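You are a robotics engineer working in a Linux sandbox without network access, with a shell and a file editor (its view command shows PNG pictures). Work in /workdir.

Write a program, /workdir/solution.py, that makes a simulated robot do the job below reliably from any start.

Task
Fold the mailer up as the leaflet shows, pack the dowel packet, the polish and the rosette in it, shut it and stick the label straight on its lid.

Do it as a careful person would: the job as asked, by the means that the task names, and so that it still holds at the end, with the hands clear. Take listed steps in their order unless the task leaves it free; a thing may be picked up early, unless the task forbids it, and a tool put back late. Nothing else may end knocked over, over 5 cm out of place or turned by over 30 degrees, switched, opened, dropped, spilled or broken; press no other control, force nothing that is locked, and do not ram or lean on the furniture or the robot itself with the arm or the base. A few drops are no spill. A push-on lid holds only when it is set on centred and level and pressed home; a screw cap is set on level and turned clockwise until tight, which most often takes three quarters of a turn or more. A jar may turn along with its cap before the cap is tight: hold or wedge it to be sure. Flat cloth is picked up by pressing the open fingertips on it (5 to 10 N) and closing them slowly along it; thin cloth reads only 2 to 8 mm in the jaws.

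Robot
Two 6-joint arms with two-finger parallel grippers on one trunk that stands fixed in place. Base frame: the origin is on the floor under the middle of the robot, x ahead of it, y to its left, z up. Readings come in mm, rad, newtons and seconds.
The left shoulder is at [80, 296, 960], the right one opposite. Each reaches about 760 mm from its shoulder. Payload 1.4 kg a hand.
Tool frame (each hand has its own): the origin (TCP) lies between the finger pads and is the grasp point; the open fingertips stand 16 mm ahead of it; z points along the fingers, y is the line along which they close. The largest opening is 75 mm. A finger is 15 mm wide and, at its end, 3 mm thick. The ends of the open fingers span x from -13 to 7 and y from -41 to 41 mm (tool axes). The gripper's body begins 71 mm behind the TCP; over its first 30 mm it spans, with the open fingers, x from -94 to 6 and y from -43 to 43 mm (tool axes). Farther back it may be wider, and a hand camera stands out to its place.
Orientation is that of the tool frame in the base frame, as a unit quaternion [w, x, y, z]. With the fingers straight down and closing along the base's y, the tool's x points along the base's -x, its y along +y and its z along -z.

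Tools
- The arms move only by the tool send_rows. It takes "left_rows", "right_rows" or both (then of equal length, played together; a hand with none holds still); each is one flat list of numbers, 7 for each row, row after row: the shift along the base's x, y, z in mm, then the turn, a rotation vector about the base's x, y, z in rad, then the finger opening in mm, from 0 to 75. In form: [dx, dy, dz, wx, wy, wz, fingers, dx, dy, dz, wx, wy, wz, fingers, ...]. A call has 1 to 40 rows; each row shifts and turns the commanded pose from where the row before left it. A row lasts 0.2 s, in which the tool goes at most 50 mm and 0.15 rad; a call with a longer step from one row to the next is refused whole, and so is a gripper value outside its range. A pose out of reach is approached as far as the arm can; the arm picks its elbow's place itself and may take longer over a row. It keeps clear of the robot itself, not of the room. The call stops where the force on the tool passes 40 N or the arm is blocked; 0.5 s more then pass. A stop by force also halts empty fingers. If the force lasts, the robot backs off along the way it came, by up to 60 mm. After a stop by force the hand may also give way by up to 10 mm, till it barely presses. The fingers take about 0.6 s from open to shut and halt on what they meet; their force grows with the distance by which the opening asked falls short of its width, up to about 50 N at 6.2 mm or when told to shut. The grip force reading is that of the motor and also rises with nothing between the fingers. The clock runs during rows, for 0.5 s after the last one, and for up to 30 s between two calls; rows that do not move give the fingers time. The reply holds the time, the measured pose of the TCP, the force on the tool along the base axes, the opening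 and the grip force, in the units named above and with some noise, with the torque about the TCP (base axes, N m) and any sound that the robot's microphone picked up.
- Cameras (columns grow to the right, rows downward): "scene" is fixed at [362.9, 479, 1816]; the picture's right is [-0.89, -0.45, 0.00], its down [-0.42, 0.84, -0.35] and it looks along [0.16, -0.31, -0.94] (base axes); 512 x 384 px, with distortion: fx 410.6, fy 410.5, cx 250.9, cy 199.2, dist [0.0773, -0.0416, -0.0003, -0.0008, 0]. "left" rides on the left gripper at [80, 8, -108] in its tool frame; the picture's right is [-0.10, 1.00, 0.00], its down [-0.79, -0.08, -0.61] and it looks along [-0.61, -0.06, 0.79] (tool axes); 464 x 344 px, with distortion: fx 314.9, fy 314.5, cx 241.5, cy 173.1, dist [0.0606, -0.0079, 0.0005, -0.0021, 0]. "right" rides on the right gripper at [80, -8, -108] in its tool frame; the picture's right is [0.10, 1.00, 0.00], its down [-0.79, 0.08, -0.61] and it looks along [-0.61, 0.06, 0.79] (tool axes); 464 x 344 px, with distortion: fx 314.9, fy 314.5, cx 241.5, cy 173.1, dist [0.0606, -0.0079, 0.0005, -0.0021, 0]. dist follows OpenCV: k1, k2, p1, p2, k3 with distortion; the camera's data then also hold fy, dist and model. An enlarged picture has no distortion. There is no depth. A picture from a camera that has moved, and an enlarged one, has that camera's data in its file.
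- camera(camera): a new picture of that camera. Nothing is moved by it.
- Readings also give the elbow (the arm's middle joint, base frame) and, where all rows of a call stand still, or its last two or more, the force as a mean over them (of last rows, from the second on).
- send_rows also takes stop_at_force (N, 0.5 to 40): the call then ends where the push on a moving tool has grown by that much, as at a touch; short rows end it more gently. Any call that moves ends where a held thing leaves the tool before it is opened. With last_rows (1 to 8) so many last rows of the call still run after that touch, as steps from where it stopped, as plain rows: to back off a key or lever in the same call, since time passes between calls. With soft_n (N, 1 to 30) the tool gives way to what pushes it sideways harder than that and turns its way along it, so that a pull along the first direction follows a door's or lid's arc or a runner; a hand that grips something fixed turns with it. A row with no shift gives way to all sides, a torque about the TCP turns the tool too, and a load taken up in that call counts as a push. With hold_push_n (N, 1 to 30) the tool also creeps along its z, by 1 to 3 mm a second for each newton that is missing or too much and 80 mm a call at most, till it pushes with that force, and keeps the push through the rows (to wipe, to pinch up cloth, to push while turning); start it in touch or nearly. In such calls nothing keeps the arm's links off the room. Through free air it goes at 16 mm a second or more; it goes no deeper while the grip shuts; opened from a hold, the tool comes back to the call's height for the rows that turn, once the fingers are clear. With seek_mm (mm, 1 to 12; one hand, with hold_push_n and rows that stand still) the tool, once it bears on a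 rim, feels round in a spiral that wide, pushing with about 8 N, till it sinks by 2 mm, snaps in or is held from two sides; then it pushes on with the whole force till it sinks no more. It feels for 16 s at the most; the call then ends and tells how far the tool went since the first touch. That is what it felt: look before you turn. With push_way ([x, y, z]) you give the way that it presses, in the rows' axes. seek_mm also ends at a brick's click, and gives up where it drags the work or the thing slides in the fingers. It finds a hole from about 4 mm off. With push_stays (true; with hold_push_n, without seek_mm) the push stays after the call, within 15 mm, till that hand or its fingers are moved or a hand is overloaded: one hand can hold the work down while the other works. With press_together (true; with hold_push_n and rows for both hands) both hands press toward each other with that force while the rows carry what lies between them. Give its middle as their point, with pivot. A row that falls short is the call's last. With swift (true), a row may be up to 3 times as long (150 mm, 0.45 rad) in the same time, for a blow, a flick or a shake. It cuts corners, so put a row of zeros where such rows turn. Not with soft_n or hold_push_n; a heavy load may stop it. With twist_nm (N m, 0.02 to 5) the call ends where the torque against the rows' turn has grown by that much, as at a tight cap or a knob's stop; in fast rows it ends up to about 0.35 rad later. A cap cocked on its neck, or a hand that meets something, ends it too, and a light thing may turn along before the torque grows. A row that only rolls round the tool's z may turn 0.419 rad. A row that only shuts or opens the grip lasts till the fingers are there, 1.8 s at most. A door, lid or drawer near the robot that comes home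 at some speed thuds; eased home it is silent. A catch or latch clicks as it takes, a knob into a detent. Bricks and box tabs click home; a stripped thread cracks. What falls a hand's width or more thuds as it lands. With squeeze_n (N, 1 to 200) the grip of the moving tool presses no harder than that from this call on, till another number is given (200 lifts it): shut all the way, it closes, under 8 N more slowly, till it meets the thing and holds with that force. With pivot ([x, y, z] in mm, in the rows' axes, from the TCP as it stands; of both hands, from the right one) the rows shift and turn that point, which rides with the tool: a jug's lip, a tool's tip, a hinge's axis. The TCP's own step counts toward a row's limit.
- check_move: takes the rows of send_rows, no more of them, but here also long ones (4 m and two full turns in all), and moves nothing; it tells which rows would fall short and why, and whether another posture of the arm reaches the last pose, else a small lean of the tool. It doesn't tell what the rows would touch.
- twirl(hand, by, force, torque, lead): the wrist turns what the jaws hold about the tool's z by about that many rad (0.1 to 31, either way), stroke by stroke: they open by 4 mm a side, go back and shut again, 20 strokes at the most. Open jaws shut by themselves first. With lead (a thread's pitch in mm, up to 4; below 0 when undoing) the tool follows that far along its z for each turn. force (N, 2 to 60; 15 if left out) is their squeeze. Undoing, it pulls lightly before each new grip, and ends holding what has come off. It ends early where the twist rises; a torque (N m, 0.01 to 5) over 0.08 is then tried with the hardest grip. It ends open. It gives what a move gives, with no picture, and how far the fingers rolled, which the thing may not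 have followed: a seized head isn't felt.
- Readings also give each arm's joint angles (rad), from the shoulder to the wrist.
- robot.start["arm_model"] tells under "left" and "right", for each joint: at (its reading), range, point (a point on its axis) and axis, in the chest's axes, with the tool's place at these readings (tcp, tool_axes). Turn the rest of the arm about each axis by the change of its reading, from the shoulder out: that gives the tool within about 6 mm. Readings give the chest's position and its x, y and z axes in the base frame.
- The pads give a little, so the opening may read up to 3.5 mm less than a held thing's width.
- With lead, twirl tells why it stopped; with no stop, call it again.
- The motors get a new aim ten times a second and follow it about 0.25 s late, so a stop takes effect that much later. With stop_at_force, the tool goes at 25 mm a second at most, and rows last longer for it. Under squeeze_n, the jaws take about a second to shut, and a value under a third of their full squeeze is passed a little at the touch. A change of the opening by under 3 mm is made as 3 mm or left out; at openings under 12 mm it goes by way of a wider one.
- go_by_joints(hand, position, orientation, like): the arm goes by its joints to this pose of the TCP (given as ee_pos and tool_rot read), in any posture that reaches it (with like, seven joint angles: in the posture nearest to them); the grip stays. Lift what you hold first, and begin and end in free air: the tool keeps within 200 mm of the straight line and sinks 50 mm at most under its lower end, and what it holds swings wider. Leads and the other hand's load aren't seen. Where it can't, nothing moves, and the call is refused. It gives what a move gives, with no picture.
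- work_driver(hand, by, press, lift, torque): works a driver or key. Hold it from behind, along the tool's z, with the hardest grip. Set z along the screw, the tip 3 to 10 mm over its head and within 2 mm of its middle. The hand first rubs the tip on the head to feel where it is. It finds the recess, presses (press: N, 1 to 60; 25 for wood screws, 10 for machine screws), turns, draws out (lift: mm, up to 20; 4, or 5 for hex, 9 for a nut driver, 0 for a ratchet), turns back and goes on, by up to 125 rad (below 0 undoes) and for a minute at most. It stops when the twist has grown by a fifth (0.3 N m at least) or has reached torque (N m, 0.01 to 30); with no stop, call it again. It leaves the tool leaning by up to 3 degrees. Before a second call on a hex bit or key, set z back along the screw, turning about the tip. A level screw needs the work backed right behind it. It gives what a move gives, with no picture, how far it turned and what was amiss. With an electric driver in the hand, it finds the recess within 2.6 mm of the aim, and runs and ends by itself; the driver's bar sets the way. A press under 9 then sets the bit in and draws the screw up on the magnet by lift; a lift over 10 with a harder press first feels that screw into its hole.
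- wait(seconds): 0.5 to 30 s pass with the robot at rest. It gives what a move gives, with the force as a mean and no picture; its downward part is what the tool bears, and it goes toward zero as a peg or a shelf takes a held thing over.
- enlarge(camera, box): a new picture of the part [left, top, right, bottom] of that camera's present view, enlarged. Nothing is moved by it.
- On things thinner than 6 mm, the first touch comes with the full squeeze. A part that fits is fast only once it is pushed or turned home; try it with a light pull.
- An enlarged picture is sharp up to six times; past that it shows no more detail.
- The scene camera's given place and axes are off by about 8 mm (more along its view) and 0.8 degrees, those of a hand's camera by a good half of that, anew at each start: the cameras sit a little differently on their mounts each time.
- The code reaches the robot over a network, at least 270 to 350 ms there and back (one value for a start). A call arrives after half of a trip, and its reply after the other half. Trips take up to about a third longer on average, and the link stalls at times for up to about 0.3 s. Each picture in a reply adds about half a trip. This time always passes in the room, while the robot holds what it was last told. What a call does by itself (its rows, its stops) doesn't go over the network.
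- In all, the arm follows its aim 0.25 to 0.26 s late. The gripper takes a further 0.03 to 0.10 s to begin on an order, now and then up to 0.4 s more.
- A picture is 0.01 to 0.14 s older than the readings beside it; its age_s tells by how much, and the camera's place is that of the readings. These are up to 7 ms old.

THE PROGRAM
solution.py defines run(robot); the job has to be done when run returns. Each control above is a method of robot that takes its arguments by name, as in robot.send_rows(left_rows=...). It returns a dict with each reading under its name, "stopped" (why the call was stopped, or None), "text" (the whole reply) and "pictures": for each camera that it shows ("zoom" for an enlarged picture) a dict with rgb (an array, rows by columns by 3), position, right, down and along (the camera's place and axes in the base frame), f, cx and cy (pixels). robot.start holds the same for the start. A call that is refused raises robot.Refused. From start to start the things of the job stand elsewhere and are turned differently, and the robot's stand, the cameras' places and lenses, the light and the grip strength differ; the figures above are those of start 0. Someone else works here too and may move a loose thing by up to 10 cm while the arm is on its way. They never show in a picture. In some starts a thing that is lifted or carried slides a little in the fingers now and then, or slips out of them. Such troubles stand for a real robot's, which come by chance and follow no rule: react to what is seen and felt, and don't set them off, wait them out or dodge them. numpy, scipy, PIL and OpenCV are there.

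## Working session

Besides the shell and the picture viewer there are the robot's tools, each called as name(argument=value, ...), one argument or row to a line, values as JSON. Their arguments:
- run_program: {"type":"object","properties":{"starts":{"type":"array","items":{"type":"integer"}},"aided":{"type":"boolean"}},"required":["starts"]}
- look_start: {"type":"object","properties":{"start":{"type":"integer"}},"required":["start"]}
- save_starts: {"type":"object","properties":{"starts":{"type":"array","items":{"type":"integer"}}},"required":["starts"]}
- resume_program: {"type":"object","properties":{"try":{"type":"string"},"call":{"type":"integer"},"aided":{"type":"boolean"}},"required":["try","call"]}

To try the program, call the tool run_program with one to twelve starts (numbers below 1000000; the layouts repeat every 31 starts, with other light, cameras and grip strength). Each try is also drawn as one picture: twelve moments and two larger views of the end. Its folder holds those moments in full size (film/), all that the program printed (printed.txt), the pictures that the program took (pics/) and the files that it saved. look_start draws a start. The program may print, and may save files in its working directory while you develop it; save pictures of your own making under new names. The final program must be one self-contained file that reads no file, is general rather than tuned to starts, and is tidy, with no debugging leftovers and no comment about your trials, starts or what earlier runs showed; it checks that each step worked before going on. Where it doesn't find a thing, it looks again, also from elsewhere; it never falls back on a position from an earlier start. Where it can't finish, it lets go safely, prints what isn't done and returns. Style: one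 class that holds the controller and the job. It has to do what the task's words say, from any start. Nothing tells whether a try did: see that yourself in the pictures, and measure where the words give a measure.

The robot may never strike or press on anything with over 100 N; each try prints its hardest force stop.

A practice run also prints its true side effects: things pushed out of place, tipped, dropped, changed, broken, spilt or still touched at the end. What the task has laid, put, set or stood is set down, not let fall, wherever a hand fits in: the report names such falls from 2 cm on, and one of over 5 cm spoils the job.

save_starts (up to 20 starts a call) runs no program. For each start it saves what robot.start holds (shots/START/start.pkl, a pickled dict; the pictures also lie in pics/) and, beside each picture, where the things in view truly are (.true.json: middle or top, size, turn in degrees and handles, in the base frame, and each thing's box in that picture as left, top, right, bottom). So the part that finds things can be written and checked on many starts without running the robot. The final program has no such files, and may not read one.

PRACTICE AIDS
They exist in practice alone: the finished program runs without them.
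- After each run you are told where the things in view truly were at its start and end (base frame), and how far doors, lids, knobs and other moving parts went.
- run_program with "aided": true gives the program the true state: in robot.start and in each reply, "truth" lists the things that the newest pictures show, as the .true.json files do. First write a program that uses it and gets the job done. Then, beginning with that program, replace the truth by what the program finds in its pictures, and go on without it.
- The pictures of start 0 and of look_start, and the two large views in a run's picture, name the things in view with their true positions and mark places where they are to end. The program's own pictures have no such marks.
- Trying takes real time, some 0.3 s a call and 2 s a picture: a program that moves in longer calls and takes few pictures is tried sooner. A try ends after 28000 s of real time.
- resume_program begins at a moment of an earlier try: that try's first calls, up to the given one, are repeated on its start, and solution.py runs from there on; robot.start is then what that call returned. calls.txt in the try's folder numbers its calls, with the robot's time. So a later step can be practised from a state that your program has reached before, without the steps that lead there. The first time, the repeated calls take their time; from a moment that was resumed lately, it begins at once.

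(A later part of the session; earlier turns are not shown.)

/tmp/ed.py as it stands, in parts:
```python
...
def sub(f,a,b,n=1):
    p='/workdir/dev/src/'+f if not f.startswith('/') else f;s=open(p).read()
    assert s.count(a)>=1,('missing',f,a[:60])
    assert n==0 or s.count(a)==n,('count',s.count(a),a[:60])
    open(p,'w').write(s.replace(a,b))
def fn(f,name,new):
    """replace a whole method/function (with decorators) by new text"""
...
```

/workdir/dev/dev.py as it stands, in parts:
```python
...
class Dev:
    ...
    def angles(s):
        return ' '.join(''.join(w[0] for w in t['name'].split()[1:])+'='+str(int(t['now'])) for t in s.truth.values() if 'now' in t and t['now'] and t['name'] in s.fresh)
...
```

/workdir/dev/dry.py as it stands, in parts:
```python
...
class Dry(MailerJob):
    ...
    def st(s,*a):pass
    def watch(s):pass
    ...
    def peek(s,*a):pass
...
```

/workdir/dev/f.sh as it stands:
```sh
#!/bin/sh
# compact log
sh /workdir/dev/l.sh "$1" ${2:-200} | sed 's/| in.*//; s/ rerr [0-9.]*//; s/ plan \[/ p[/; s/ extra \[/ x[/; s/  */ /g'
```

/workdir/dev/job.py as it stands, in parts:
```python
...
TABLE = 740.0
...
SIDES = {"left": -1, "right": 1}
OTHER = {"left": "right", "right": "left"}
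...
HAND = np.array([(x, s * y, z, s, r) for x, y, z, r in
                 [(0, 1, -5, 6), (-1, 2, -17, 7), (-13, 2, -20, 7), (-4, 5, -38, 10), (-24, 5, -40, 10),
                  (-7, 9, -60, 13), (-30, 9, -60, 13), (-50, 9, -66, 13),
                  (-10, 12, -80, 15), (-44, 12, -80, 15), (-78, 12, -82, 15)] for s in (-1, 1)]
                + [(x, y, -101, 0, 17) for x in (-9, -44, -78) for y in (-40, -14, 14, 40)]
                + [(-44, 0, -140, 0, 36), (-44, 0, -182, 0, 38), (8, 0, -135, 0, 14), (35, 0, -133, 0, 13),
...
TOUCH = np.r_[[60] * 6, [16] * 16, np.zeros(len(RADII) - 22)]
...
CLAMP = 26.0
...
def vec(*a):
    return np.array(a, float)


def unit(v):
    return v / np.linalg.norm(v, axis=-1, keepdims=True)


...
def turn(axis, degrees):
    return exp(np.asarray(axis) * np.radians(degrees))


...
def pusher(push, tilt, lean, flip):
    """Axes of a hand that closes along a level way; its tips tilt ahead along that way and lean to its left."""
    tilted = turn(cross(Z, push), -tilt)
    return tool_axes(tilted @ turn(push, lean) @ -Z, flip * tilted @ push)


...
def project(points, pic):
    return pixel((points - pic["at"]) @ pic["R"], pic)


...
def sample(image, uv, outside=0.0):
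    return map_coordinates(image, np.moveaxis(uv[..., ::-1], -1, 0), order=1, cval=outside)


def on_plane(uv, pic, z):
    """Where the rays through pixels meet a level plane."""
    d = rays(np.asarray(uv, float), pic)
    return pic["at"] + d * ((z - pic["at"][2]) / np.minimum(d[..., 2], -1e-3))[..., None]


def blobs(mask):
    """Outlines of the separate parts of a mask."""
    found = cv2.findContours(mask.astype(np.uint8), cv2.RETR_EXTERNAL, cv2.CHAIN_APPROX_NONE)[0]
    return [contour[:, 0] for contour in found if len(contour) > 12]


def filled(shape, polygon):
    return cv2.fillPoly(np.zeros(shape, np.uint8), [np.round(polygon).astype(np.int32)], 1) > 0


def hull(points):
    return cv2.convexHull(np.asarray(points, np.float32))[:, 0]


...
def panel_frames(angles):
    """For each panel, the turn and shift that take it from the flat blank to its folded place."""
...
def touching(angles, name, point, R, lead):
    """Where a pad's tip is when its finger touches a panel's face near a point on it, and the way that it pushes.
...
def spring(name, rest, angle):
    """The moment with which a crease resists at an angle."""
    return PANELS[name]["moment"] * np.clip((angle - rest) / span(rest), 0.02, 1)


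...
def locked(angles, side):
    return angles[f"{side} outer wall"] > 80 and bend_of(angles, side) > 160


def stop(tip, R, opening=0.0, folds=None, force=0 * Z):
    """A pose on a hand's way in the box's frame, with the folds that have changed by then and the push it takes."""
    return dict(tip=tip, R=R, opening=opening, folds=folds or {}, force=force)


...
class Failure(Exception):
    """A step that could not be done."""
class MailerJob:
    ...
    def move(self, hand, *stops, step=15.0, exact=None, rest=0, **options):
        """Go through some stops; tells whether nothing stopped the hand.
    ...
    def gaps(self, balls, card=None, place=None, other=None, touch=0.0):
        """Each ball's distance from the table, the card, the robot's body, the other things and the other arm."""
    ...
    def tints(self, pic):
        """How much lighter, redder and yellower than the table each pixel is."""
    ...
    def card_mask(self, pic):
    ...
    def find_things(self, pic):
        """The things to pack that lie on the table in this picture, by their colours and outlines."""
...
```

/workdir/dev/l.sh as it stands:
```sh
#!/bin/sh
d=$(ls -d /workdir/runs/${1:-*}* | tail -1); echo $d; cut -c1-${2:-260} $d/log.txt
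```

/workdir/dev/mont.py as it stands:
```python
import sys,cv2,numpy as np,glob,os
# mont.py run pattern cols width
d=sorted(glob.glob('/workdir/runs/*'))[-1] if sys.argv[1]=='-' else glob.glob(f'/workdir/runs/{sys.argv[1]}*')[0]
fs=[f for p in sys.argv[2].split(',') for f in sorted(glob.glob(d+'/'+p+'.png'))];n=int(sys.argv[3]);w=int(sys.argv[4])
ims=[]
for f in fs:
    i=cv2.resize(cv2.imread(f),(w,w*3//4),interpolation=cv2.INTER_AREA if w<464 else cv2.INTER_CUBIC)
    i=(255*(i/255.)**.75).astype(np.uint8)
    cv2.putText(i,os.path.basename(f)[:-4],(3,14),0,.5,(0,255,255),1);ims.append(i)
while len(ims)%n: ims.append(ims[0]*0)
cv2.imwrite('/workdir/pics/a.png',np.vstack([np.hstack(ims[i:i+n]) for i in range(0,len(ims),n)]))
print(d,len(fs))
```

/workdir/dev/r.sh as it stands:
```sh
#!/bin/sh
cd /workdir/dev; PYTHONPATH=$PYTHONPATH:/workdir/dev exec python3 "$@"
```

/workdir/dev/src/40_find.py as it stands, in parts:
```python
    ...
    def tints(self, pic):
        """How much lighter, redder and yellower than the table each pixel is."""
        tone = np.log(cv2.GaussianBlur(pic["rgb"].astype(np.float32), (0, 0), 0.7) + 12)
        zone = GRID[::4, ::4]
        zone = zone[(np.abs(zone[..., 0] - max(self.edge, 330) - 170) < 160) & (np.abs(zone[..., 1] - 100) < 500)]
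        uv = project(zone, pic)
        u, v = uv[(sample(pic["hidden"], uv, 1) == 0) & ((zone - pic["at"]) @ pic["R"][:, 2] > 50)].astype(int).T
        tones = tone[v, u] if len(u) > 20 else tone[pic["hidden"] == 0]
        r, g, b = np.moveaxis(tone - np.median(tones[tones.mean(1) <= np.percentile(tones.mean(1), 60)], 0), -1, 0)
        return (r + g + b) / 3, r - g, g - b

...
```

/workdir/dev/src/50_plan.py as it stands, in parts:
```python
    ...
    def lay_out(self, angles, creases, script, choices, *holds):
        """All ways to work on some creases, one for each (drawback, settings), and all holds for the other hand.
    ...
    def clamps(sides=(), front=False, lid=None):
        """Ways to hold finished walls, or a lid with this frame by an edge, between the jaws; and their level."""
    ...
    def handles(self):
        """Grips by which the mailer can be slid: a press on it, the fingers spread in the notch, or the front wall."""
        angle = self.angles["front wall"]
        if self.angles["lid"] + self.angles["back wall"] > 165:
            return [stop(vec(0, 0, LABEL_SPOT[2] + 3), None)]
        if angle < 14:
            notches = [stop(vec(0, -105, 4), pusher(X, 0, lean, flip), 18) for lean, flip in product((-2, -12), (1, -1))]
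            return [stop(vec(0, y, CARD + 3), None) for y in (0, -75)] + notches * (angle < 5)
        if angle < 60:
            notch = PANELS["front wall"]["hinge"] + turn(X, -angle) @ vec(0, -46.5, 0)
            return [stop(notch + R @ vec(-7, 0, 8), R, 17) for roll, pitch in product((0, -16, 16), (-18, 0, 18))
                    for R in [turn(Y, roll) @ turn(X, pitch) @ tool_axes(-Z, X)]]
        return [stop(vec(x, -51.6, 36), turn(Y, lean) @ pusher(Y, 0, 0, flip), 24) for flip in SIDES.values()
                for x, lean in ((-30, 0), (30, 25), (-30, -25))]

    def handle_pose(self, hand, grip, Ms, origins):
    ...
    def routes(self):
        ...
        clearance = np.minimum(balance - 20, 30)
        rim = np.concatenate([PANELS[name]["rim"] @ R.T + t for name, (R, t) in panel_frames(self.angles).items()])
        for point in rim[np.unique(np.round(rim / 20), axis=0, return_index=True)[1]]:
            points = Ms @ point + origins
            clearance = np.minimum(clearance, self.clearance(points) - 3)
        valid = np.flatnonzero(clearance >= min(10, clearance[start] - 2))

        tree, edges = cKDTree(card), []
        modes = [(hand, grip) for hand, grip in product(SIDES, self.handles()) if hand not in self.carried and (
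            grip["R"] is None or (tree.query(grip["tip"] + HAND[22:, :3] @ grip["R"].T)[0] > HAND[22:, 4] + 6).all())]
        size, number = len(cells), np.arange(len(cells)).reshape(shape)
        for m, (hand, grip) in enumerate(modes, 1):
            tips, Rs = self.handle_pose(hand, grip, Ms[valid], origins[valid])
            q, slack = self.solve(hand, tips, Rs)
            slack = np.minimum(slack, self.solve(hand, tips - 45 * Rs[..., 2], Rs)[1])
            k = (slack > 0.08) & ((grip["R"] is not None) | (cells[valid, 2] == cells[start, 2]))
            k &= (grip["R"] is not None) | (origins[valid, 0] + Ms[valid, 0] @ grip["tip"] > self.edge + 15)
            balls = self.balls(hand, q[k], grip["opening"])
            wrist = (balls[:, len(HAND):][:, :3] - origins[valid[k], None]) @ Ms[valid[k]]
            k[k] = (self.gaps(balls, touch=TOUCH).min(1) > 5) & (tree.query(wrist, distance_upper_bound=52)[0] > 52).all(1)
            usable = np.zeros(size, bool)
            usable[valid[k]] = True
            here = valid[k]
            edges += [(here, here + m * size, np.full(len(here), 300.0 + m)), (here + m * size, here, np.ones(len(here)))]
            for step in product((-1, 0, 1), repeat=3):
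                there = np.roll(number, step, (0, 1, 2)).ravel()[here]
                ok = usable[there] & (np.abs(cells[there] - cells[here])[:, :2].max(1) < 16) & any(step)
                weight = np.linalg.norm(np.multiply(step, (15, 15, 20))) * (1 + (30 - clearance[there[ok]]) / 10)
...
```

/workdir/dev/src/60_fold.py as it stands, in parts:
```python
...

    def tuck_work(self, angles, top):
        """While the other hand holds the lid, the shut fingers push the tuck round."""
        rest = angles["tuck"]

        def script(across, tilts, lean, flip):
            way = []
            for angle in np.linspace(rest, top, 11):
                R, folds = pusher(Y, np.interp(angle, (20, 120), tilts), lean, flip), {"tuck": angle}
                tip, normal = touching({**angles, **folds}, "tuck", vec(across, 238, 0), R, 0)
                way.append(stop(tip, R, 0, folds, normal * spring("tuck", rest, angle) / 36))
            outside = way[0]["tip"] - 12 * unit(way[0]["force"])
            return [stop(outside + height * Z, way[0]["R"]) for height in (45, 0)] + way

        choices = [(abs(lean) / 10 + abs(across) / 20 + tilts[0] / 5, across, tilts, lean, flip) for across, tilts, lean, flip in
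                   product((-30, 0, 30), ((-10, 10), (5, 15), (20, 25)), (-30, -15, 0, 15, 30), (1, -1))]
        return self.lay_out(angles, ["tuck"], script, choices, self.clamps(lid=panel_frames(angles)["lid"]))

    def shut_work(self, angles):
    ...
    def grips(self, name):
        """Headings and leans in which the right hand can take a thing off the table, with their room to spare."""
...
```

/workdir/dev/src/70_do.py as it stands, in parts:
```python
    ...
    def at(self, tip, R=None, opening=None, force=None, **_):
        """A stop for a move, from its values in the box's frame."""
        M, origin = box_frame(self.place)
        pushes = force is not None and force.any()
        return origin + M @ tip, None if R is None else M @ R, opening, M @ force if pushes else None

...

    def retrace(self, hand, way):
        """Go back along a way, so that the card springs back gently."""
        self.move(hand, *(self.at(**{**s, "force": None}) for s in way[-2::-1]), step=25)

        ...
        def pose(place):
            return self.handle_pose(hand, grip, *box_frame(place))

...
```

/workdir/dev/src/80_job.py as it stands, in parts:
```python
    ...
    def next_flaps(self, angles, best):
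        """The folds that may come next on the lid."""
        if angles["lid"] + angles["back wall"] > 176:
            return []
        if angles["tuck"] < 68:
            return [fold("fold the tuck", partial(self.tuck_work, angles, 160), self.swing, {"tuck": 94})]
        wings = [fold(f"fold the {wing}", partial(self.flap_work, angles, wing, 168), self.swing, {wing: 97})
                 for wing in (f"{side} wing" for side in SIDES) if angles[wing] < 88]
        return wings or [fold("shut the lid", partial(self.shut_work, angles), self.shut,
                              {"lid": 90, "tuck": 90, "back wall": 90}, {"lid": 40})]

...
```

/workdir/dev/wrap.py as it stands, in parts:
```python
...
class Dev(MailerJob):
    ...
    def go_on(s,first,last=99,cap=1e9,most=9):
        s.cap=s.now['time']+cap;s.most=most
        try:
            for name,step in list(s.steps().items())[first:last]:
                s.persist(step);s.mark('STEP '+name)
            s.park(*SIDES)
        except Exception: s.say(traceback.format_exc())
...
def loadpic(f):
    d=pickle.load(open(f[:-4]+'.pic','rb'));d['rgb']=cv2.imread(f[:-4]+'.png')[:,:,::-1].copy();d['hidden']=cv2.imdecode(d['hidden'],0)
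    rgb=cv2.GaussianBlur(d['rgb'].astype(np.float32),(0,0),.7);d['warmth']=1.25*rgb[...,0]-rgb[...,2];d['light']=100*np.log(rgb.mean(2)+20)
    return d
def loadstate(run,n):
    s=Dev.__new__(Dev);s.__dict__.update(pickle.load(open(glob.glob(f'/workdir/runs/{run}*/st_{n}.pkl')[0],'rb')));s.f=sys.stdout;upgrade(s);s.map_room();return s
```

```bash
cd /workdir/dev; sh f.sh 076 230 | sed 's/np.float64//g' | awk '/STEP fold up/{p=1} p' | head -220
```

```text
[927] MARK STEP fold up the tray t 2694.2
[928] from above dowel packet (array([ 424.6, -199.3, 749.5]), 102, 0.779051876941498)
[930] from near dowel packet (array([ 421.4, -199. , 749.5]), 111, 0.8957025050558954) {'name': 'dowel packet', 'centre': [427.0, -198.0, 750.0], 'size': [56.0, 36.0, 20.0], 'yaw': 113.0, 'tilt': 0, 'foot_top_z': [740.0, 760.0]}
[930] pack dowel packet ((1.3130959720487425), ((4.821607353689625), (-0.5340280338290261), (-9.809145440714062), (16.169967800277227), (35.422858595631), array([381, 30
[936] before dowel packet 2.1 (array([ 1. , -3.1, 0. ]), 0.8098339389260317)
[937] round it r tipM [320.6, 82.7, 8.3] err [-0.0, -0.9, 0.5] F [-0.2, -0.2, 1.6] g 75.0
[938] gripped r tipM [321.4, 83.1, 6.4] err [0.8, -0.5, -1.4] F [-1.0, -1.1, 4.0] g 35.0
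[940] STOPPED stopped in row 9 (right hand): the held thing left the tool; the commanded pose is now the measured one
[940] TEXT heard: thud
[942] refine right [1.8, -3.7, -2.9] 208.3 310
[949] match 1 76.4 251.0 []
[949] seen [452.3, 133.8, -110.1] fw=88 bw=90 l=12 lfe=89 rfe=89 lbe=89 rbe=89 low=89 row=89 lwt=86 rwt=86 liw=92 riw=92 | true (([455.0, 136.0, 743.0], -109.0), ([451.0, 138.0, 741.0], -109.0)) 0.7
[949] MARK packed t 2763.7
[950] from above dowel packet (array([ 371.6, -124.7, 749.5]), 96, 0.7999262389001068)
[952] from near dowel packet (array([ 369.4, -124.8, 749.5]), 105, 0.9187637864743147) {'name': 'dowel packet', 'centre': [373.0, -125.0, 750.0], 'size': [56.0, 36.0, 20.0], 'yaw': 103.0, 'tilt': 0, 'foot_top_z': [740.0, 760.0]}
[952] pack dowel packet ((7.132377612733993), ((7.867622387266007), (1.358143457607396), (-11.891067965930606), (11.682198025955902), (40.53966874916148), array([375, 25
[959] before dowel packet 2.3 (array([-1. , -2.6, 0. ]), 0.8225889281739843)
[962] round it r tipM [269.7, 9.6, 7.1] err [0.4, -0.1, -0.4] F [-0.3, -0.2, 0.1] g 75.0
[963] gripped r tipM [270.5, 10.3, 7.8] err [1.2, 0.6, 0.3] F [-0.9, 0.3, -0.2] g 35.6
[966] refine right [0.8, -3.5, -2.9] 209.0 304
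[971] down r tipM [0.3, -8.2, 21.7] err [-0.3, -0.1, 1.7] F [0.8, 0.1, 0.2] g 35.3
[972] peek fw=89 row=89 rwt=80 riw=98 lfe=89 rbe=89 bw=89 lwt=88 liw=90 l=9 
[977] match 1 78.2 235.8 []
[977] seen [454.1, 139.1, -110.0] fw=88 bw=90 l=12 lfe=89 rfe=89 lbe=89 rbe=89 low=89 row=89 lwt=86 rwt=86 liw=92 riw=92 | true (([457.0, 142.0, 743.0], -109.0), ([453.0, 143.0, 741.0], -109.0)) 1.2
[977] MARK packed t 2847.1
[977] MARK STEP pack the dowel packet t 2847.1
[978] from above polish (array([ 318.9, -364. , 749.5]), 0, 0.9236300144059904)
[980] from near polish (array([ 316.3, -365.1, 749.5]), 0, 0.9110493723419548) {'name': 'polish', 'centre': [323.0, -365.0, 749.0], 'size': [45.0, 45.0, 18.0], 'yaw': -75.0, 'tilt': 0, 'foot_top_z': [740.0, 758.0]}
[980] pack polish ((-2.873107664913878), ((13.913176635029377), (37.2071941830821), (15.897797823364192), (-1.058191016476449), (48.422444529412), array([315, 55]), np.f
[984] before polish 4.5 (array([12.6, 10.5, 0. ]), 0.704974640563415)
[985] round it r tipM [515.9, 43.9, 10.1] err [-0.6, -1.0, 0.6] F [-0.1, 0.8, 0.2] g 75.0
[986] gripped r tipM [515.8, 44.4, 9.4] err [-0.7, -0.4, -0.1] F [0.7, 0.4, 1.5] g 44.0
[990] refine right [0.3, -4.8, -2.3] 124.7 235
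[998] down r tipM [31.8, 23.8, 25.6] err [-5.5, 3.4, 10.0] F [-1.1, 0.4, 5.1] g 43.7
[999] peek fw=89 row=89 rwt=80 riw=98 rbe=89 bw=89 lwt=88 liw=90 l=7 
[1004] match 1 77.1 238.7 []
[1004] seen [452.6, 140.1, -109.4] fw=88 bw=90 l=11 lfe=89 rfe=89 lbe=89 rbe=89 low=89 row=89 lwt=86 rwt=86 liw=92 riw=92 | true (([455.0, 143.0, 743.0], -109.0), ([452.0, 144.0, 741.0], -109.0)) 0.7
[1004] MARK packed t 2931.0
[1004] MARK STEP pack the polish t 2931.0
[1005] from above rosette (array([ 412.8, -277.9, 749.5]), 0, 0.9407956841376657)
[1007] from near rosette (array([ 411. , -282.4, 749.5]), 0, 0.9334945750030949) {'name': 'rosette', 'centre': [418.0, -281.0, 749.0], 'size': [42.0, 42.0, 18.0], 'yaw': 3.0, 'tilt': 0, 'foot_top_z': [740.0, 758.0]}
[1007] pack rosette None
[1009] best 60.3 1 40
[1009] target [422.6, 110.1, -101.9] ('left', 3, array([ 422.60081907, 110.128743 , -101.88493899]))
[1011] refine left [-0.7, 1.6, 1.0] 56.9 143
[1012] unmoved? 205.2 261 [0.1, 0.5, 0.1]
[1014] taken l tipM [-29.3, -51.1, 36.3] err [0.7, 0.5, 0.3] F [-1.1, 2.4, 0.4] g 2.8
[1015] slid l tipM [-30.6, -51.5, 35.6] err [-0.6, 0.1, -0.4] F [-2.1, 1.1, 0.6] g 2.8
[1019] match 1 75.0 205.8 []
[1019] seen [425.1, 111.3, -102.0] fw=89 bw=90 l=11 lfe=89 rfe=89 lbe=89 rbe=89 low=89 row=89 lwt=86 rwt=86 liw=92 riw=92 | true (([428.0, 113.0, 743.0], -101.0), ([424.0, 114.0, 741.0], -101.0)) 0.6
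[1019] MARK relocated t 2970.7
[1020] from above rosette (array([ 412.7, -277.9, 749.5]), 0, 0.9381383900320907)
[1022] from near rosette (array([ 410.3, -282. , 749.5]), 0, 0.9466649118980356) {'name': 'rosette', 'centre': [418.0, -281.0, 749.0], 'size': [42.0, 42.0, 18.0], 'yaw': 3.0, 'tilt': 0, 'foot_top_z': [740.0, 758.0]}
[1022] pack rosette ((2.5300959726818046), ((10.369679107567572), (-41.039071472833726), (19.163533468275286), (1.4512689915033075), (47.74912741944886), array([315, 40]
[1025] before rosette inf None
[1028] from above rosette (array([ 412.7, -277.9, 749.5]), 0, 0.9381383900320907)
[1030] from near rosette (array([ 410.9, -282.7, 749.5]), 0, 0.9434739227302282) {'name': 'rosette', 'centre': [418.0, -281.0, 749.0], 'size': [42.0, 42.0, 18.0], 'yaw': 3.0, 'tilt': 0, 'foot_top_z': [740.0, 758.0]}
[1030] pack rosette ((2.5300959726818046), ((10.369679107567572), (-41.039071472833726), (19.163533468275286), (1.4512689915033075), (47.74912741944886), array([315, 40]
[1033] before rosette inf None
[1034] round it r tipM [384.4, 68.7, 8.7] err [-0.6, -1.5, 0.3] F [0.2, 0.6, 1.4] g 74.7
[1035] gripped r tipM [385.6, 68.7, 7.6] err [0.6, -1.5, -0.8] F [0.3, 0.5, 0.8] g 40.9
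[1038] refine right [-0.8, -4.5, -2.3] 125.5 215
[1043] down r tipM [-41.3, 22.9, 14.8] err [-0.1, -0.7, -1.0] F [3.1, -2.4, 0.5] g 40.9
[1044] peek fw=90 rwt=80 riw=98 lfe=89 bw=89 low=89 lwt=88 liw=90 lw=1 l=8 
[1049] match 1 75.5 211.5 []
[1049] seen [428.8, 112.4, -102.7] fw=89 bw=90 l=11 lfe=89 rfe=89 lbe=89 rbe=89 low=89 row=89 lwt=86 rwt=86 liw=92 riw=92 | true (([432.0, 114.0, 743.0], -102.0), ([428.0, 115.0, 741.0], -102.0)) 0.8
[1049] MARK packed t 3071.1
[1049] MARK STEP pack the rosette t 3071.1
[1049] fold fold the tuck 0.7
[1049] plan right (7.0, 0, (20, 25), 30, -1) 0.7 [-66.0, 44.0, 94.2] [0.7, 0.1, -0.7] [0.0, -1.0, -0.2] 26.0 0.0
[1051] refine left [-0.3, -0.3, -2.0] 70.8 141
[1056] hold l tipM [-66.8, 44.8, 95.0] err [-0.8, 0.8, 0.9] F [-0.5, -0.5, 1.3] g 2.5
[1058] refine right [1.8, 0.3, -2.2] 45.0 72
[1063] [0] p[ 0. -0.1 -0. ] x[0. 0. 0.] r tipM [0.4, 37.6, 186.5] err [0.4, 1.5, -0.9] F [-2.4, 1.5, -0.2] g 0.0
[1064] fw=90 lfe=89 bw=89 low=89 lwt=88 liw=90 lw=0 l=10 t=1 
[1065] [16] p[ 0. -2.9 -1.4] x[ 0.1 -0.2 0.2] r tipM [-1.5, 19.5, 182.3] err [-1.5, -3.0, -2.7] F [-2.7, 4.4, 1.5] g 0.0
[1066] fw=90 lfe=89 bw=89 low=89 lwt=88 liw=90 lw=1 l=13 t=8 
[1067] [32] p[ 0. -2.4 -2.2] x[ 0.4 -0.1 0.6] r tipM [-1.6, 16.6, 181.4] err [-1.6, 3.3, 1.1] F [-4.2, 4.1, 2.4] g 0.0
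[1068] fw=90 lfe=89 bw=90 low=89 lwt=88 liw=90 lw=2 l=13 t=10 
[1069] [48] p[ 0. -1.7 -2.7] x[ 0.7 -0.5 0.7] r tipM [-1.9, 13.5, 180.0] err [-1.9, 7.1, 6.0] F [-3.4, 4.3, 1.8] g 0.0
[1070] fw=90 lfe=89 bw=90 low=89 lwt=88 liw=90 lw=2 l=14 t=12 
[1071] [64] p[ 0. -0.8 -3.1] x[ 0.8 -1.1 0.4] r tipM [-2.1, 11.1, 177.4] err [-2.1, 9.6, 11.3] F [-2.7, 3.8, 3.2] g 0.0
[1072] fw=90 lfe=89 bw=90 low=89 lwt=88 liw=90 lw=2 l=14 t=14 
[1073] [64] p[ 0. -0.8 -3.1] x[ 0.5 -1.8 -0.8] r tipM [-2.9, 6.5, 173.5] err [-2.9, 5.0, 7.4] F [2.6, 2.5, 6.6] g 0.0
[1074] fw=90 lfe=89 bw=90 low=89 lwt=88 liw=90 lw=3 l=15 t=17 
[1075] [80] p[ 0. 0. -3.2] x[ 0.5 -2.1 -1.4] r tipM [-2.8, 9.7, 164.6] err [-2.8, 10.8, 7.6] F [0.7, 3.0, 8.2] g 0.0
[1076] fw=90 lfe=89 bw=90 low=89 lwt=88 liw=90 lw=3 l=15 t=22 
[1077] [80] p[ 0. 0. -3.2] x[ 0.6 -2.6 -1.4] r tipM [-2.9, 9.1, 163.1] err [-2.9, 10.2, 6.2] F [-0.1, 3.6, 8.8] g 0.0
[1078] fw=90 lfe=89 bw=90 low=89 lwt=88 liw=90 lw=3 l=16 t=22 
[1079] [96] p[ 0. 0.9 -3.1] x[ 0.7 -2.7 -1. ] r tipM [-2.5, 10.2, 165.3] err [-2.6, 11.3, 18.1] F [-1.2, 4.9, 6.5] g 0.0
[1080] fw=90 lfe=89 bw=90 low=89 lwt=88 liw=90 lw=3 l=16 t=23 
[1081] [96] p[ 0. 0.9 -3.1] x[-0.1 -2. -2.2] r tipM [-2.7, 10.0, 161.7] err [-2.7, 11.1, 14.5] F [1.9, 1.8, 9.6] g 0.0
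[1082] fw=90 lfe=89 bw=90 low=89 lwt=88 liw=90 lw=3 l=16 t=23 
[1083] peek fw=90 lfe=89 bw=90 low=89 lwt=88 liw=90 lw=3 l=16 t=23 
[1087] MARK done t 3148.5
[1089] match 1 70.2 188.2 ['tuck']
[1091] match 2 70.1 100.5 []
[1091] seen [434.6, 115.9, -104.5] fw=89 bw=92 l=10 t=12 lfe=89 rfe=89 lbe=89 rbe=89 low=89 row=89 lwt=86 rwt=86 liw=92 riw=92 | true fw=90 row=89 rwt=80 riw=98 rbe=89 bw=90 lw=0 l=11 t=10 (([438.0, 118.0, 743.0], -104.0), ([434.0
[1091] MARK fold the tuck t 3163.7
[1091] fold fold the tuck -2.2
[1091] plan right (8.5, 30, (20, 25), 30, -1) -2.2 [-66.0, 40.7, 93.9] [0.7, 0.2, -0.7] [0.0, -1.0, -0.2] 26.0 0.0
[1094] refine left [-1.9, 0.1, -1.7] 99.8 169
[1096] hold l tipM [-65.1, 40.4, 92.8] err [0.9, -0.3, -1.1] F [0.6, -0.6, -1.4] g 2.5
[1098] refine right [1.0, -0.1, -0.0] 71.2 89
[1100] [12] p[ 0. -0.1 -0. ] x[0. 0. 0.] r tipM [29.8, 20.7, 184.3] err [-0.2, 1.2, -0.7] F [-2.9, 2.8, -0.1] g 0.0
[1101] fw=90 lfe=89 bw=90 low=89 lwt=88 liw=90 lw=0 l=12 t=10 
[1102] [26] p[ 0. -1.8 -1.5] x[ 0.1 -0.2 0.2] r tipM [29.1, 9.3, 180.2] err [-0.9, -0.8, -0.7] F [-2.4, 3.3, 1.7] g 0.0
[1103] fw=90 lfe=89 bw=90 low=89 lwt=88 liw=90 lw=0 l=14 t=15 
[1104] [41] p[ 0. -1.9 -2.6] x[ 0.3 -0.2 0.4] r tipM [28.9, 5.9, 178.4] err [-1.1, 2.7, 3.0] F [-1.8, 3.0, 2.5] g 0.0
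[1105] fw=90 lfe=89 bw=90 low=89 lwt=88 liw=90 lw=0 l=14 t=17 
[1106] [56] p[ 0. -1.2 -3. ] x[ 0.3 -0.4 0.1] r tipM [29.1, 4.6, 177.3] err [-0.9, 6.7, 8.8] F [-1.7, 2.3, 4.3] g 0.0
[1107] fw=90 lfe=89 bw=90 low=89 lwt=88 liw=90 lw=0 l=15 t=18 
[1108] [71] p[ 0. -0.4 -3.2] x[-0.1 -0.7 -1. ] r tipM [28.1, 5.7, 167.5] err [-1.9, 11.1, 6.9] F [0.7, 2.1, 6.6] g 0.0
[1109] rwt=80 lfe=89 bw=90 low=89 lwt=88 liw=90 lw=1 l=15 t=22 
[1110] [71] p[ 0. -0.4 -3.2] x[ 0. -1.9 -1.3] r tipM [27.4, 4.4, 166.8] err [-2.6, 9.8, 6.3] F [1.0, 2.4, 8.1] g 0.0
[1111] rwt=80 lfe=89 bw=90 low=89 lwt=88 liw=90 lw=1 l=16 t=22 
[1112] [86] p[ 0. 0.5 -3.2] x[ 0.3 -2.7 -1.3] r tipM [25.3, 5.8, 161.0] err [-4.7, 12.4, 9.3] F [1.3, 4.1, 8.3] g 0.0
[1113] rwt=80 lfe=89 bw=91 low=89 lwt=88 liw=90 lw=1 l=16 t=23 
[1114] [86] p[ 0. 0.5 -3.2] x[ 0.5 -2.8 -1.1] r tipM [25.1, 5.2, 161.0] err [-4.9, 11.8, 9.3] F [0.6, 3.4, 8.9] g 0.0
[1115] rwt=80 lfe=89 bw=91 low=89 lwt=88 liw=90 lw=1 l=16 t=23 
[1116] [101] p[ 0. 1.3 -2.9] x[ 0.6 -2.8 -1. ] r tipM [24.3, 7.8, 157.8] err [-5.7, 13.2, 15.2] F [0.8, 3.1, 9.3] g 0.0
[1117] rwt=80 lfe=89 bw=91 low=89 lwt=88 liw=90 lw=1 l=16 t=25 
[1118] [101] p[ 0. 1.3 -2.9] x[ 0.4 -2.5 -1.5] r tipM [24.2, 7.5, 157.3] err [-5.8, 12.9, 14.7] F [0.3, 3.1, 10.1] g 0.0
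[1119] rwt=80 lfe=89 bw=91 low=89 lwt=88 liw=90 lw=1 l=16 t=25 
[1120] peek rwt=80 lfe=89 bw=91 low=89 lwt=88 liw=90 lw=1 l=16 t=25 
[1124] MARK done t 3240.7
[1126] match 1 74.3 187.8 ['tuck']
[1128] match 2 69.5 171.3 []
[1128] seen [433.6, 114.5, -106.5] fw=89 bw=94 l=11 t=13 lfe=89 rfe=89 lbe=89 rbe=89 low=89 row=89 lwt=86 rwt=86 liw=92 riw=92 | true fw=90 row=89 rwt=80 riw=98 bw=90 lwt=88 lw=1 l=13 t=12 (([437.0, 116.0, 743.0], -106.0), ([433.0
[1128] MARK fold the tuck t 3255.4
[1128] fold fold the tuck 1.5
[1128] plan right (7.0, 0, (20, 25), 30, -1) 1.5 [-66.0, 38.1, 93.5] [0.7, 0.2, -0.7] [0.0, -1.0, -0.3] 26.0 0.0
[1131] refine left [-2.1, -0.3, -1.0] 100.1 160
[1133] hold l tipM [-65.5, 37.2, 92.1] err [0.5, -0.9, -1.4] F [-1.1, 2.6, 0.2] g 2.5
[1135] refine right [1.1, -0.3, -0.6] 61.5 75
[1140] [13] p[ 0. -0.1 -0. ] x[0. 0. 0.] r tipM [-0.1, 14.3, 182.5] err [-0.1, 1.7, -0.8] F [-2.4, 1.6, 0.6] g 0.0
[1141] fw=90 lfe=89 bw=90 low=89 lwt=88 liw=90 lw=0 l=13 t=12 
[1142] [27] p[ 0. -1.7 -1.5] x[ 0.2 -0.3 0.2] r tipM [-1.1, 6.4, 179.4] err [-1.1, 2.3, 0.3] F [-3.6, 2.7, 1.8] g 0.0
[1143] fw=90 lfe=89 bw=90 low=89 lwt=88 liw=90 lw=0 l=14 t=15 
[1144] [42] p[ 0. -1.8 -2.7] x[ 0.4 -0.6 0.4] r tipM [-0.9, 1.7, 176.6] err [-0.9, 4.1, 3.2] F [-3.1, 3.4, 3.6] g 0.0
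[1145] fw=90 lfe=89 bw=90 low=89 lwt=88 liw=90 lw=0 l=15 t=17 
[1146] [57] p[ 0. -1. -3.] x[ 0.4 -1. 0.2] r tipM [-1.0, 0.0, 175.4] err [-1.0, 7.4, 9.1] F [-2.7, 3.6, 4.4] g 0.0
[1147] fw=90 lfe=89 bw=90 low=89 lwt=88 liw=90 lw=1 l=15 t=19 
[1148] [72] p[ 0. -0.2 -3.2] x[ 0. -1.4 -0.8] r tipM [-3.6, 0.0, 167.1] err [-3.6, 10.3, 8.9] F [1.9, 3.4, 6.8] g 0.0
[1149] fw=90 lfe=89 bw=90 low=89 lwt=88 liw=90 lw=1 l=16 t=22 
[1150] [72] p[ 0. -0.2 -3.2] x[ 0.2 -2.4 -1.4] r tipM [-3.8, -1.2, 166.7] err [-3.8, 9.1, 8.6] F [0.2, 3.1, 8.3] g 0.0
[1151] fw=90 lfe=89 bw=90 low=89 lwt=88 liw=90 lw=1 l=17 t=22 
[1152] [86] p[ 0. 0.6 -3.2] x[ 0.4 -2.6 -1.5] r tipM [-3.9, 2.0, 160.6] err [-3.9, 13.1, 11.3] F [0.7, 3.1, 8.8] g 0.0
[1153] fw=90 lfe=89 bw=90 low=89 lwt=88 liw=90 lw=1 l=17 t=24 
[1154] [86] p[ 0. 0.6 -3.2] x[ 0.3 -2.6 -1.5] r tipM [-4.3, 1.8, 160.7] err [-4.3, 12.9, 11.4] F [-0.2, 3.6, 8.8] g 0.0
[1155] fw=90 lfe=89 bw=90 low=89 lwt=88 liw=90 lw=1 l=17 t=24 
[1156] peek fw=90 lfe=89 bw=90 low=89 lwt=88 liw=90 lw=1 l=17 t=24 
[1160] MARK done t 3331.7
[1162] match 1 74.8 191.5 ['tuck']
[1164] match 2 66.5 139.2 []
[1164] seen [429.9, 113.5, -107.3] fw=89 bw=93 l=11 t=13 lfe=89 rfe=89 lbe=89 rbe=89 low=89 row=89 lwt=86 rwt=86 liw=92 riw=92 | true fw=90 row=89 rwt=80 riw=98 bw=90 lwt=88 lw=0 l=12 t=12 (([433.0, 115.0, 743.0], -107.0), ([429.0
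[1164] MARK fold the tuck t 3346.0
[1164] fold fold the tuck -4.2
[1164] Traceback (most recent call last):
 File "/workdir/dev/wrap.py", line 82, in go_on
 s.persist(step);s.mark('STEP '+name)
 ~~~~~~~~~^^^^^^
 File "/workdir/dev/job.py", line 2422, in persist
 if not step():
 ~~~~^^
 File "/workdir/dev/job.py", line 2287, in fold_once
 self.begin(name)
 ~~~~~~~~~~^^^^^^
 File "/workdir/dev/wrap.py", line 87, in begin
 if s.tries[name]>getattr(s,'most',9): raise TimeoutError('tries '+name)
 ^^^^^^^^^^^^^^^^^^^^^^^^^^^^^^^^^
TimeoutError: tries fold the tuck
```

```bash
cd /workdir/dev; python3 mont.py 076 'p1033r,p1049s,p1058r,p1064s,p1072s,p1082s,p1089s,p1091*' 4 440
```

```text
/workdir/runs/076_start20 8
```

View /workdir/pics/a.png

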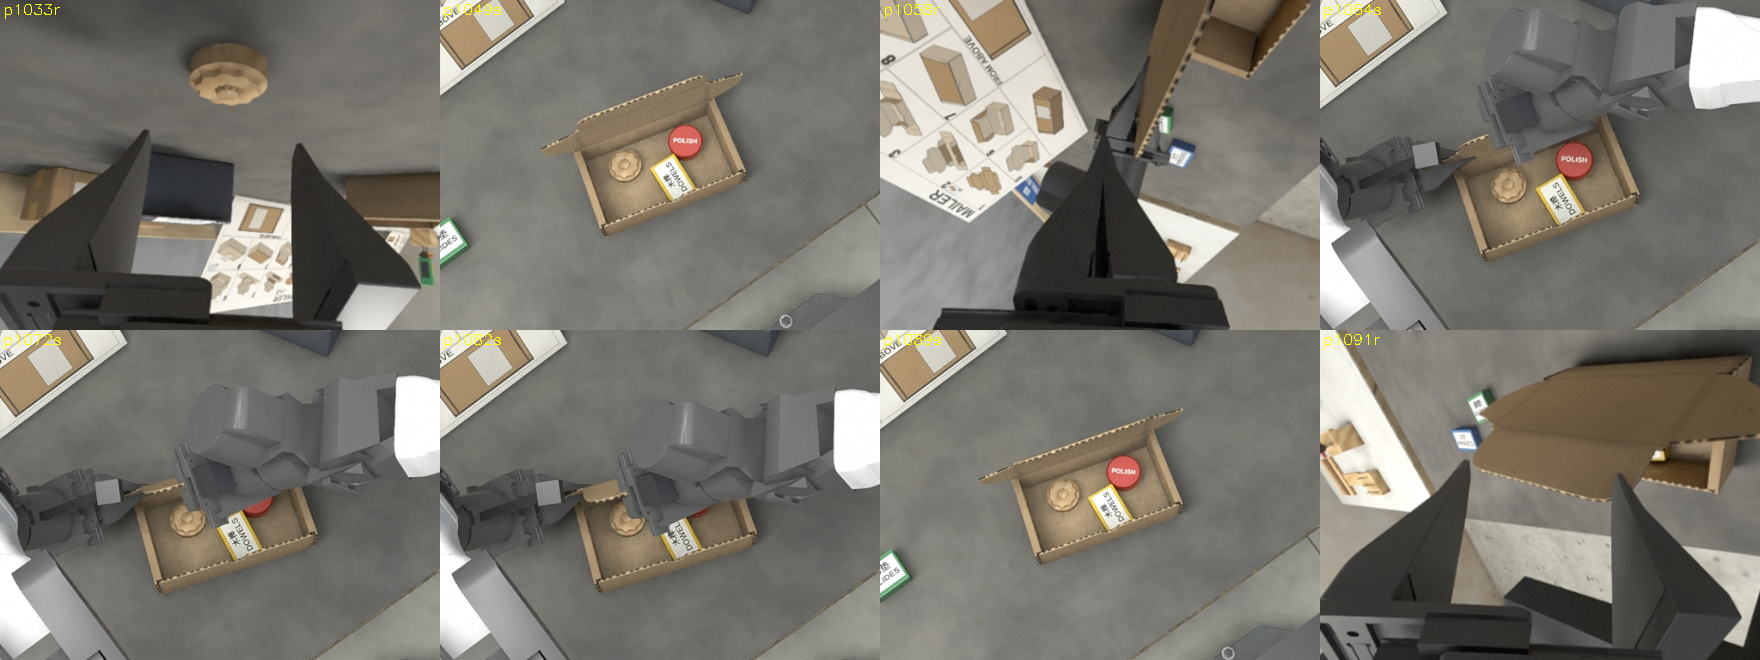

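```bash
cd /workdir/dev; cat > /tmp/t.py <<'EOF'
from wrap import *
b=loadstate('076',1019)
for f in ['p1022r','p1025r','p1033r','p0984r','p0936r','p0959r']:
    pic=loadpic(glob.glob(f'/workdir/runs/076*/{f}.png')[0])
    light,red,yellow=b.tints(pic)
    free=(pic["hidden"] == 0) & (b.card_mask(pic) == 0)
    print(f,free.mean().round(2),{k:(v['match'].__round__(2),v['hue'].round(),v['white'].round(2)) for k,v in b.find_things(pic).items()})
    for contour in blobs(((red + yellow > 0.16) | (light > 0.55)) & free):
        seen, inside = hull(contour), filled(light.shape, contour)
        if inside.sum()<300: continue
        middle = on_plane(np.argwhere(filled(light.shape, seen)).mean(0)[::-1], pic, TABLE + 9.5)
        c = inside & (red + yellow > 0.16)
        print('   ',inside.sum(),seen.mean(0).round(),middle.round(),c.sum(),np.degrees(np.arctan2(yellow[c].mean(), red[c].mean())).round(),((inside & (light > 0.8) & (red + yellow < 0.35)).sum() / inside.sum()).round(2))
EOF
./r.sh /tmp/t.py
```

```text
p1022r 0.65 {'rosette': (0.95, np.float32(56.0), np.float64(0.0))}
    2574 [248. 114.] [ 410. -282.  750.] 2574 56.0 0.0
p1025r 0.61 {}
    1212 [434. 253.] [1511. 7043.  750.] 166 64.0 0.57
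    9364 [210. 243.] [55305. 58901.  1334.] 0 nan 0.65
    718 [  9. 221.] [3044.  286.  750.] 0 nan 0.04
    995 [278. 186.] [562. -19. 750.] 0 nan 0.0
    8153 [372. 126.] [ 367. -169.  750.] 0 nan 0.0
    2034 [249.  86.] [ 415. -275.  750.] 264 57.0 0.27
p1033r 0.61 {}
    1110 [439. 258.] [1275. 5527.  750.] 169 57.0 0.52
    9018 [217. 239.] [55507. 58990.  1237.] 0 nan 0.57
    680 [ 10. 222.] [2947.  254.  750.] 0 nan 0.02
    318 [283. 199.] [603.  54. 750.] 0 nan 0.0
    328 [283. 182.] [528. -64. 750.] 0 nan 0.0
    6813 [386. 134.] [ 365. -157.  750.] 0 nan 0.0
    1932 [245.  91.] [ 416. -274.  750.] 183 55.0 0.25
p0984r 0.63 {'polish': (0.7, np.float32(5.0), np.float64(0.02))}
    7709 [420. 200.] [ 8071. 41467.  4030.] 525 81.0 0.12
    17362 [229. 209.] [28664. 30528.  8588.] 492 78.0 0.35
    6144 [ 63. 141.] [5460. 1334.  750.] 5183 84.0 0.06
    6532 [236.  71.] [ 329. -355.  750.] 6453 5.0 0.02
p0936r 0.63 {'dowel packet': (0.81, np.float32(76.0), np.float64(0.3))}
    7728 [243.  84.] [ 422. -202.  750.] 4780 76.0 0.3
    935 [363.   9.] [ 401. -263.  750.] 935 54.0 0.0
p0959r 0.62 {'dowel packet': (0.82, np.float32(88.0), np.float64(0.46))}
    759 [224. 270.] [210. 405. 750.] 0 nan 0.0
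    869 [278. 226.] [244.  75. 750.] 0 nan 0.06
    673 [ 43. 205.] [495. 113. 750.] 673 74.0 0.0
    2080 [379. 177.] [230. -69. 750.] 0 nan 0.74
    7442 [240.  84.] [ 368. -127.  750.] 3917 88.0 0.46/tmp/t.py:13: RuntimeWarning: Mean of empty slice.
  print('   ',inside.sum(),seen.mean(0).round(),middle.round(),c.sum(),np.degrees(np.arctan2(yellow[c].mean(), red[c].mean())).round(),((inside & (light > 0.8) & (red + yellow < 0.35)).sum() / inside.sum()).round(2))
numpy/_core/_methods.py:144: RuntimeWarning: invalid value encountered in divide
  ret = ret.dtype.type(ret / rcount)
```

```bash
cd /workdir/dev; cat > /tmp/e1.py <<'EOF'
from ed import *
sub('40_find.py','''        uv = project(zone, pic)
        u, v = uv[(sample(pic["hidden"], uv, 1) == 0) & ((zone - pic["at"]) @ pic["R"][:, 2] > 50)].astype(int).T
''','''        uv, sights = project(zone, pic), unit(zone - pic["at"])
        u, v = uv[(sample(pic["hidden"], uv, 1) == 0) & (sights @ pic["R"][:, 2] > 0.3) & (sights[:, 2] < -0.3)].astype(int).T
''')
sub('70_do.py','''    def retrace(self, hand, way):
''','''    def sweep(self, hand, way):
        """Push a stiff flap round, the harder the less it yields, and keep up with the holding hand as that gives way."""
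        def target(s):
            held, axes = self.pose(OTHER[hand])
            return held + axes @ rest_axes.T @ (self.at(**s)[0] - rest)

        (rest, rest_axes), more = self.pose(OTHER[hand]), 0.0
        self.move(hand, self.at(**way[1]), step=12, exact=1.5)
        for reached, s in enumerate(way[3:], 3):
            _, R, _, force = self.at(**s)
            for _ in range(4):
                self.move(hand, (target(s), R, 0, force + more * unit(force)), step=12)
                lag = (target(s) - self.pose(hand)[0]) @ unit(force)
                self.st(hand, f"{[round(a) for a in s['folds'].values()]} plan {s['force'].round(1)} more {more:.1f} lag {lag:.1f} held {(self.pose(OTHER[hand])[0] - rest).round(1)}")
                self.watch()
                more = np.clip(more + 0.12 * lag, -1.5, 4)
                if lag < (2 if s is way[-1] else 4):
                    break
            if lag > 9:
                break
        self.peek()
        self.retrace(hand, way[:reached + 1])

    def retrace(self, hand, way):
''')
fn('60_fold.py','tuck_work','''    def tuck_work(self, angles, top):
        """While the other hand holds the lid, the shut fingers push the tuck round."""
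        rest = angles["tuck"]

        def script(across, tilts, lean, flip):
            way = []
            for angle in np.linspace(rest, top, 11):
                R, folds = pusher(Y, np.interp(angle, (20, 120), tilts), lean, flip), {"tuck": angle}
                tip, normal = touching({**angles, **folds}, "tuck", vec(across, 242, 0), R, 0)
                way.append(stop(tip, R, 0, folds, normal * spring("tuck", rest, angle) / 33))
            outside = way[0]["tip"] - 12 * unit(way[0]["force"])
            return [stop(outside + height * Z, way[0]["R"]) for height in (45, 0)] + way

        choices = [(abs(lean) / 10 + abs(across) / 20 + tilts[0] / 5, across, tilts, lean, flip) for across, tilts, lean, flip in
                   product((-30, 0, 30), ((-10, 10), (5, 15), (20, 25)), (-30, -15, 0, 15, 30), (1, -1))]
        return self.lay_out(angles, ["tuck"], script, choices, self.clamps(lid=panel_frames(angles)["lid"]))
''')
sub('80_job.py','''partial(self.tuck_work, angles, 160), self.swing''','''partial(self.tuck_work, angles, 160), self.sweep''')
sub('80_job.py','''partial(self.flap_work, angles, wing, 168), self.swing''','''partial(self.flap_work, angles, wing, 168), self.sweep''')
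sub('50_plan.py','''        return [stop(vec(x, -51.6, 36), turn(Y, lean) @ pusher(Y, 0, 0, flip), 24) for flip in SIDES.values()
                for x, lean in ((-30, 0), (30, 25), (-30, -25))]
''','''        fronts = [stop(vec(x, -51.6, 36), turn(Y, lean) @ pusher(Y, 0, 0, flip), 24)
                  for flip, (x, lean) in product((-1, 1), ((-30, 0), (30, 25), (-30, -25)))]
        return fronts + [stop(vec(s * 89.7, -25, 40), pusher(X, 0, lean, flip), CLAMP) for (lean, flip), (side, s) in
                         product(((40, 1), (40, -1), (20, -1)), SIDES.items()) if locked(self.angles, side)]
''')
sub('50_plan.py','''        modes = [(hand, grip) for hand, grip in product(SIDES, self.handles()) if hand not in self.carried and (
            grip["R"] is None or (tree.query(grip["tip"] + HAND[22:, :3] @ grip["R"].T)[0] > HAND[22:, 4] + 6).all())]
''','''        grips = [grip for grip in self.handles()
                 if grip["R"] is None or (tree.query(grip["tip"] + HAND[22:, :3] @ grip["R"].T)[0] > HAND[22:, 4] + 6).all()]
        modes = list(product(sorted(SIDES.keys() - self.carried), grips[:9]))
        if not modes:
            raise Failure("the mailer offers no hold by which to slide it")
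''')
sub('50_plan.py','''            k[k] = (self.gaps(balls, touch=TOUCH)''','''            k[k] = (self.gaps(balls, touch=TOUCH)''')
EOF
./r.sh /tmp/e1.py; sh build.sh; ./r.sh /tmp/t.py 2>/dev/null | grep ^p;  time ./r.sh dry.py 075:960 076:1049 2>&1 | sed 's/np.float64//g' | cut -c1-200| tail -60
```

```text
p1022r 0.65 {'rosette': (0.95, np.float32(56.0), np.float64(0.0))}
p1025r 0.61 {'rosette': (0.75, np.float32(56.0), np.float64(0.0))}
p1033r 0.61 {'rosette': (0.76, np.float32(56.0), np.float64(0.0))}
p0984r 0.63 {'polish': (0.69, np.float32(5.0), np.float64(0.0))}
p0936r 0.63 {'dowel packet': (0.81, np.float32(77.0), np.float64(0.27))}
p0959r 0.62 {'dowel packet': (0.82, np.float32(80.0), np.float64(0.43))}
075:960  <futt> <ptdp>    pack polish ((1.7926842907774265), ((10.978114130682659), (36.27203846804105), (16.30164952202584), (0.6911974338410699), (47.954304316993706), array([210,  40]), (-209.30880
    before polish 0.0 (array([0., 0., 0.]), 0.9328378757928812)
 <ptp>    pack rosette None
    best 60.1 1 40
    target [453.4, 122.1, -102.6] ('left', 2, array([ 453.40123721,  122.11662479, -102.63574406]))
 @1[453, 122, -103]    pack rosette ((2.339626435779415), ((9.13720244022776), (-41.390441964763205), (14.39961634805651), (8.896633136467107), (48.45065663460703), array([195,  40]), (-186.1033668635
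    before rosette 0.0 (array([0., 0., 0.]), 0.9377718297003512)
 <ptr>    fold fold the tuck None
    best 271.3 4 40
    target [438.4, -102.9, -87.6] ('left', 16, array([ 438.40352056, -102.88050404,  -87.63574406]))
 @1[438, -103, -88]    fold fold the tuck 4.5
    plan left (8.5, -30, (20, 25), -30, 1) 4.5 [66.0, 43.8, 94.1] [-0.8, 0.1, -0.6] [0.0, 1.0, 0.2] 26.0 0.0
  ftt:l 4    fold fold the left wing 10.2
    plan left (2.333333333333333, 15, (0, 30), 225) 10.2 [89.7, -28.0, 40.0] [0.0, 0.8, -0.6] [-1.0, 0.0, 0.0] 26.0 0.0
  ftlw:l 10    fold fold the right wing 9.4
    plan right (2.5, 35, (15, 35), 135) 9.4 [-89.7, -28.0, 40.0] [0.0, 0.8, -0.6] [-1.0, 0.0, 0.0] 26.0 0.0
  ftrw:r 9    fold shut the lid 11.0
    plan right (4.0, (0, 25), 10, -1) 11.0
  stl:r 11 <stm>    label right (0.0, 1, [52, 0, -1]) 15.0 (array([ 582.80603027, -161.95866394,  815.        ]), (-150.14734077453613)) {'name': 'label', 'centre': [587.0, -159.0, 815.0], 'size': [60
    near (array([ 582.80603027, -161.95866394,  815.        ]), (-150.14734077453613))
 <ttl> <liotl>    plan right (0.0, 1, 0, -1) 15.0
  :r 15 <pio>  | 544s cpu 21
076:1049  <futt> <ptdp> <ptp> <ptr>    fold fold the tuck 0.7
    plan right (7.0, 0, (20, 25), 30, -1) 0.7 [-66.0, 44.0, 94.2] [0.7, 0.1, -0.7] [0.0, -1.0, -0.2] 26.0 0.0
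  ftt:r 1    fold fold the left wing -31.3
    fold fold the right wing 9.3
    plan right (3.1666666666666665, 25, (15, 35), 270) 9.3 [-89.7, -28.0, 40.0] [0.0, 0.8, -0.6] [-1.0, 0.0, 0.0] 26.0 0.0
  ftrw:r 9    fold fold the left wing -31.3
    best 139.7 2 40
    target [428.8, -67.6, -72.7] ('left', 13, array([428.75565481, -67.63429788, -72.72090425]))
 @1[429, -68, -73]    fold fold the left wing 10.2
    plan left (2.333333333333333, 15, (0, 30), 225) 10.2 [89.7, -28.0, 40.0] [0.0, 0.8, -0.6] [-1.0, 0.0, 0.0] 26.0 0.0
  ftlw:l 10    fold shut the lid 13.0
    plan right (2.0, (0, 25), 0, 1) 13.0
  stl:r 13 <stm>    label right (0.0, 1, [52, 0, -1]) 15.0 (array([ 582.80603027, -161.95866394,  815.        ]), (-150.14734077453613)) {'name': 'label', 'centre': [587.0, -159.0, 815.0], 'size': [60
    near (array([ 582.80603027, -161.95866394,  815.        ]), (-150.14734077453613))
 <ttl> <liotl>    plan right (0.0, 1, 0, -1) 15.0
  :r 15 <pio>  | 425s cpu 9
real	0m31.221s
user	0m30.557s
sys	0m0.584s
```

```bash
cd /workdir; cat > solution.py <<'EOF'
import sys; sys.path.insert(0,'/workdir/dev')
from wrap import *
def run(robot):
    b=Dev(robot,('076',1049));b.tries.clear()
    b.watched=('shut the lid','fold the tuck','fold the left wing')
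    b.go_on(5,cap=1200,most=2)
EOF
cd dev; mkdir -p /tmp/dry1; cp *.py r.sh /tmp/dry1/; cat r.sh; (cd /tmp/dry1; nohup python3 dry.py $(seq 0 30) > /tmp/dry1/out.txt 2>&1 &)
```

```text
#!/bin/sh
cd /workdir/dev; PYTHONPATH=$PYTHONPATH:/workdir/dev exec python3 "$@"
```

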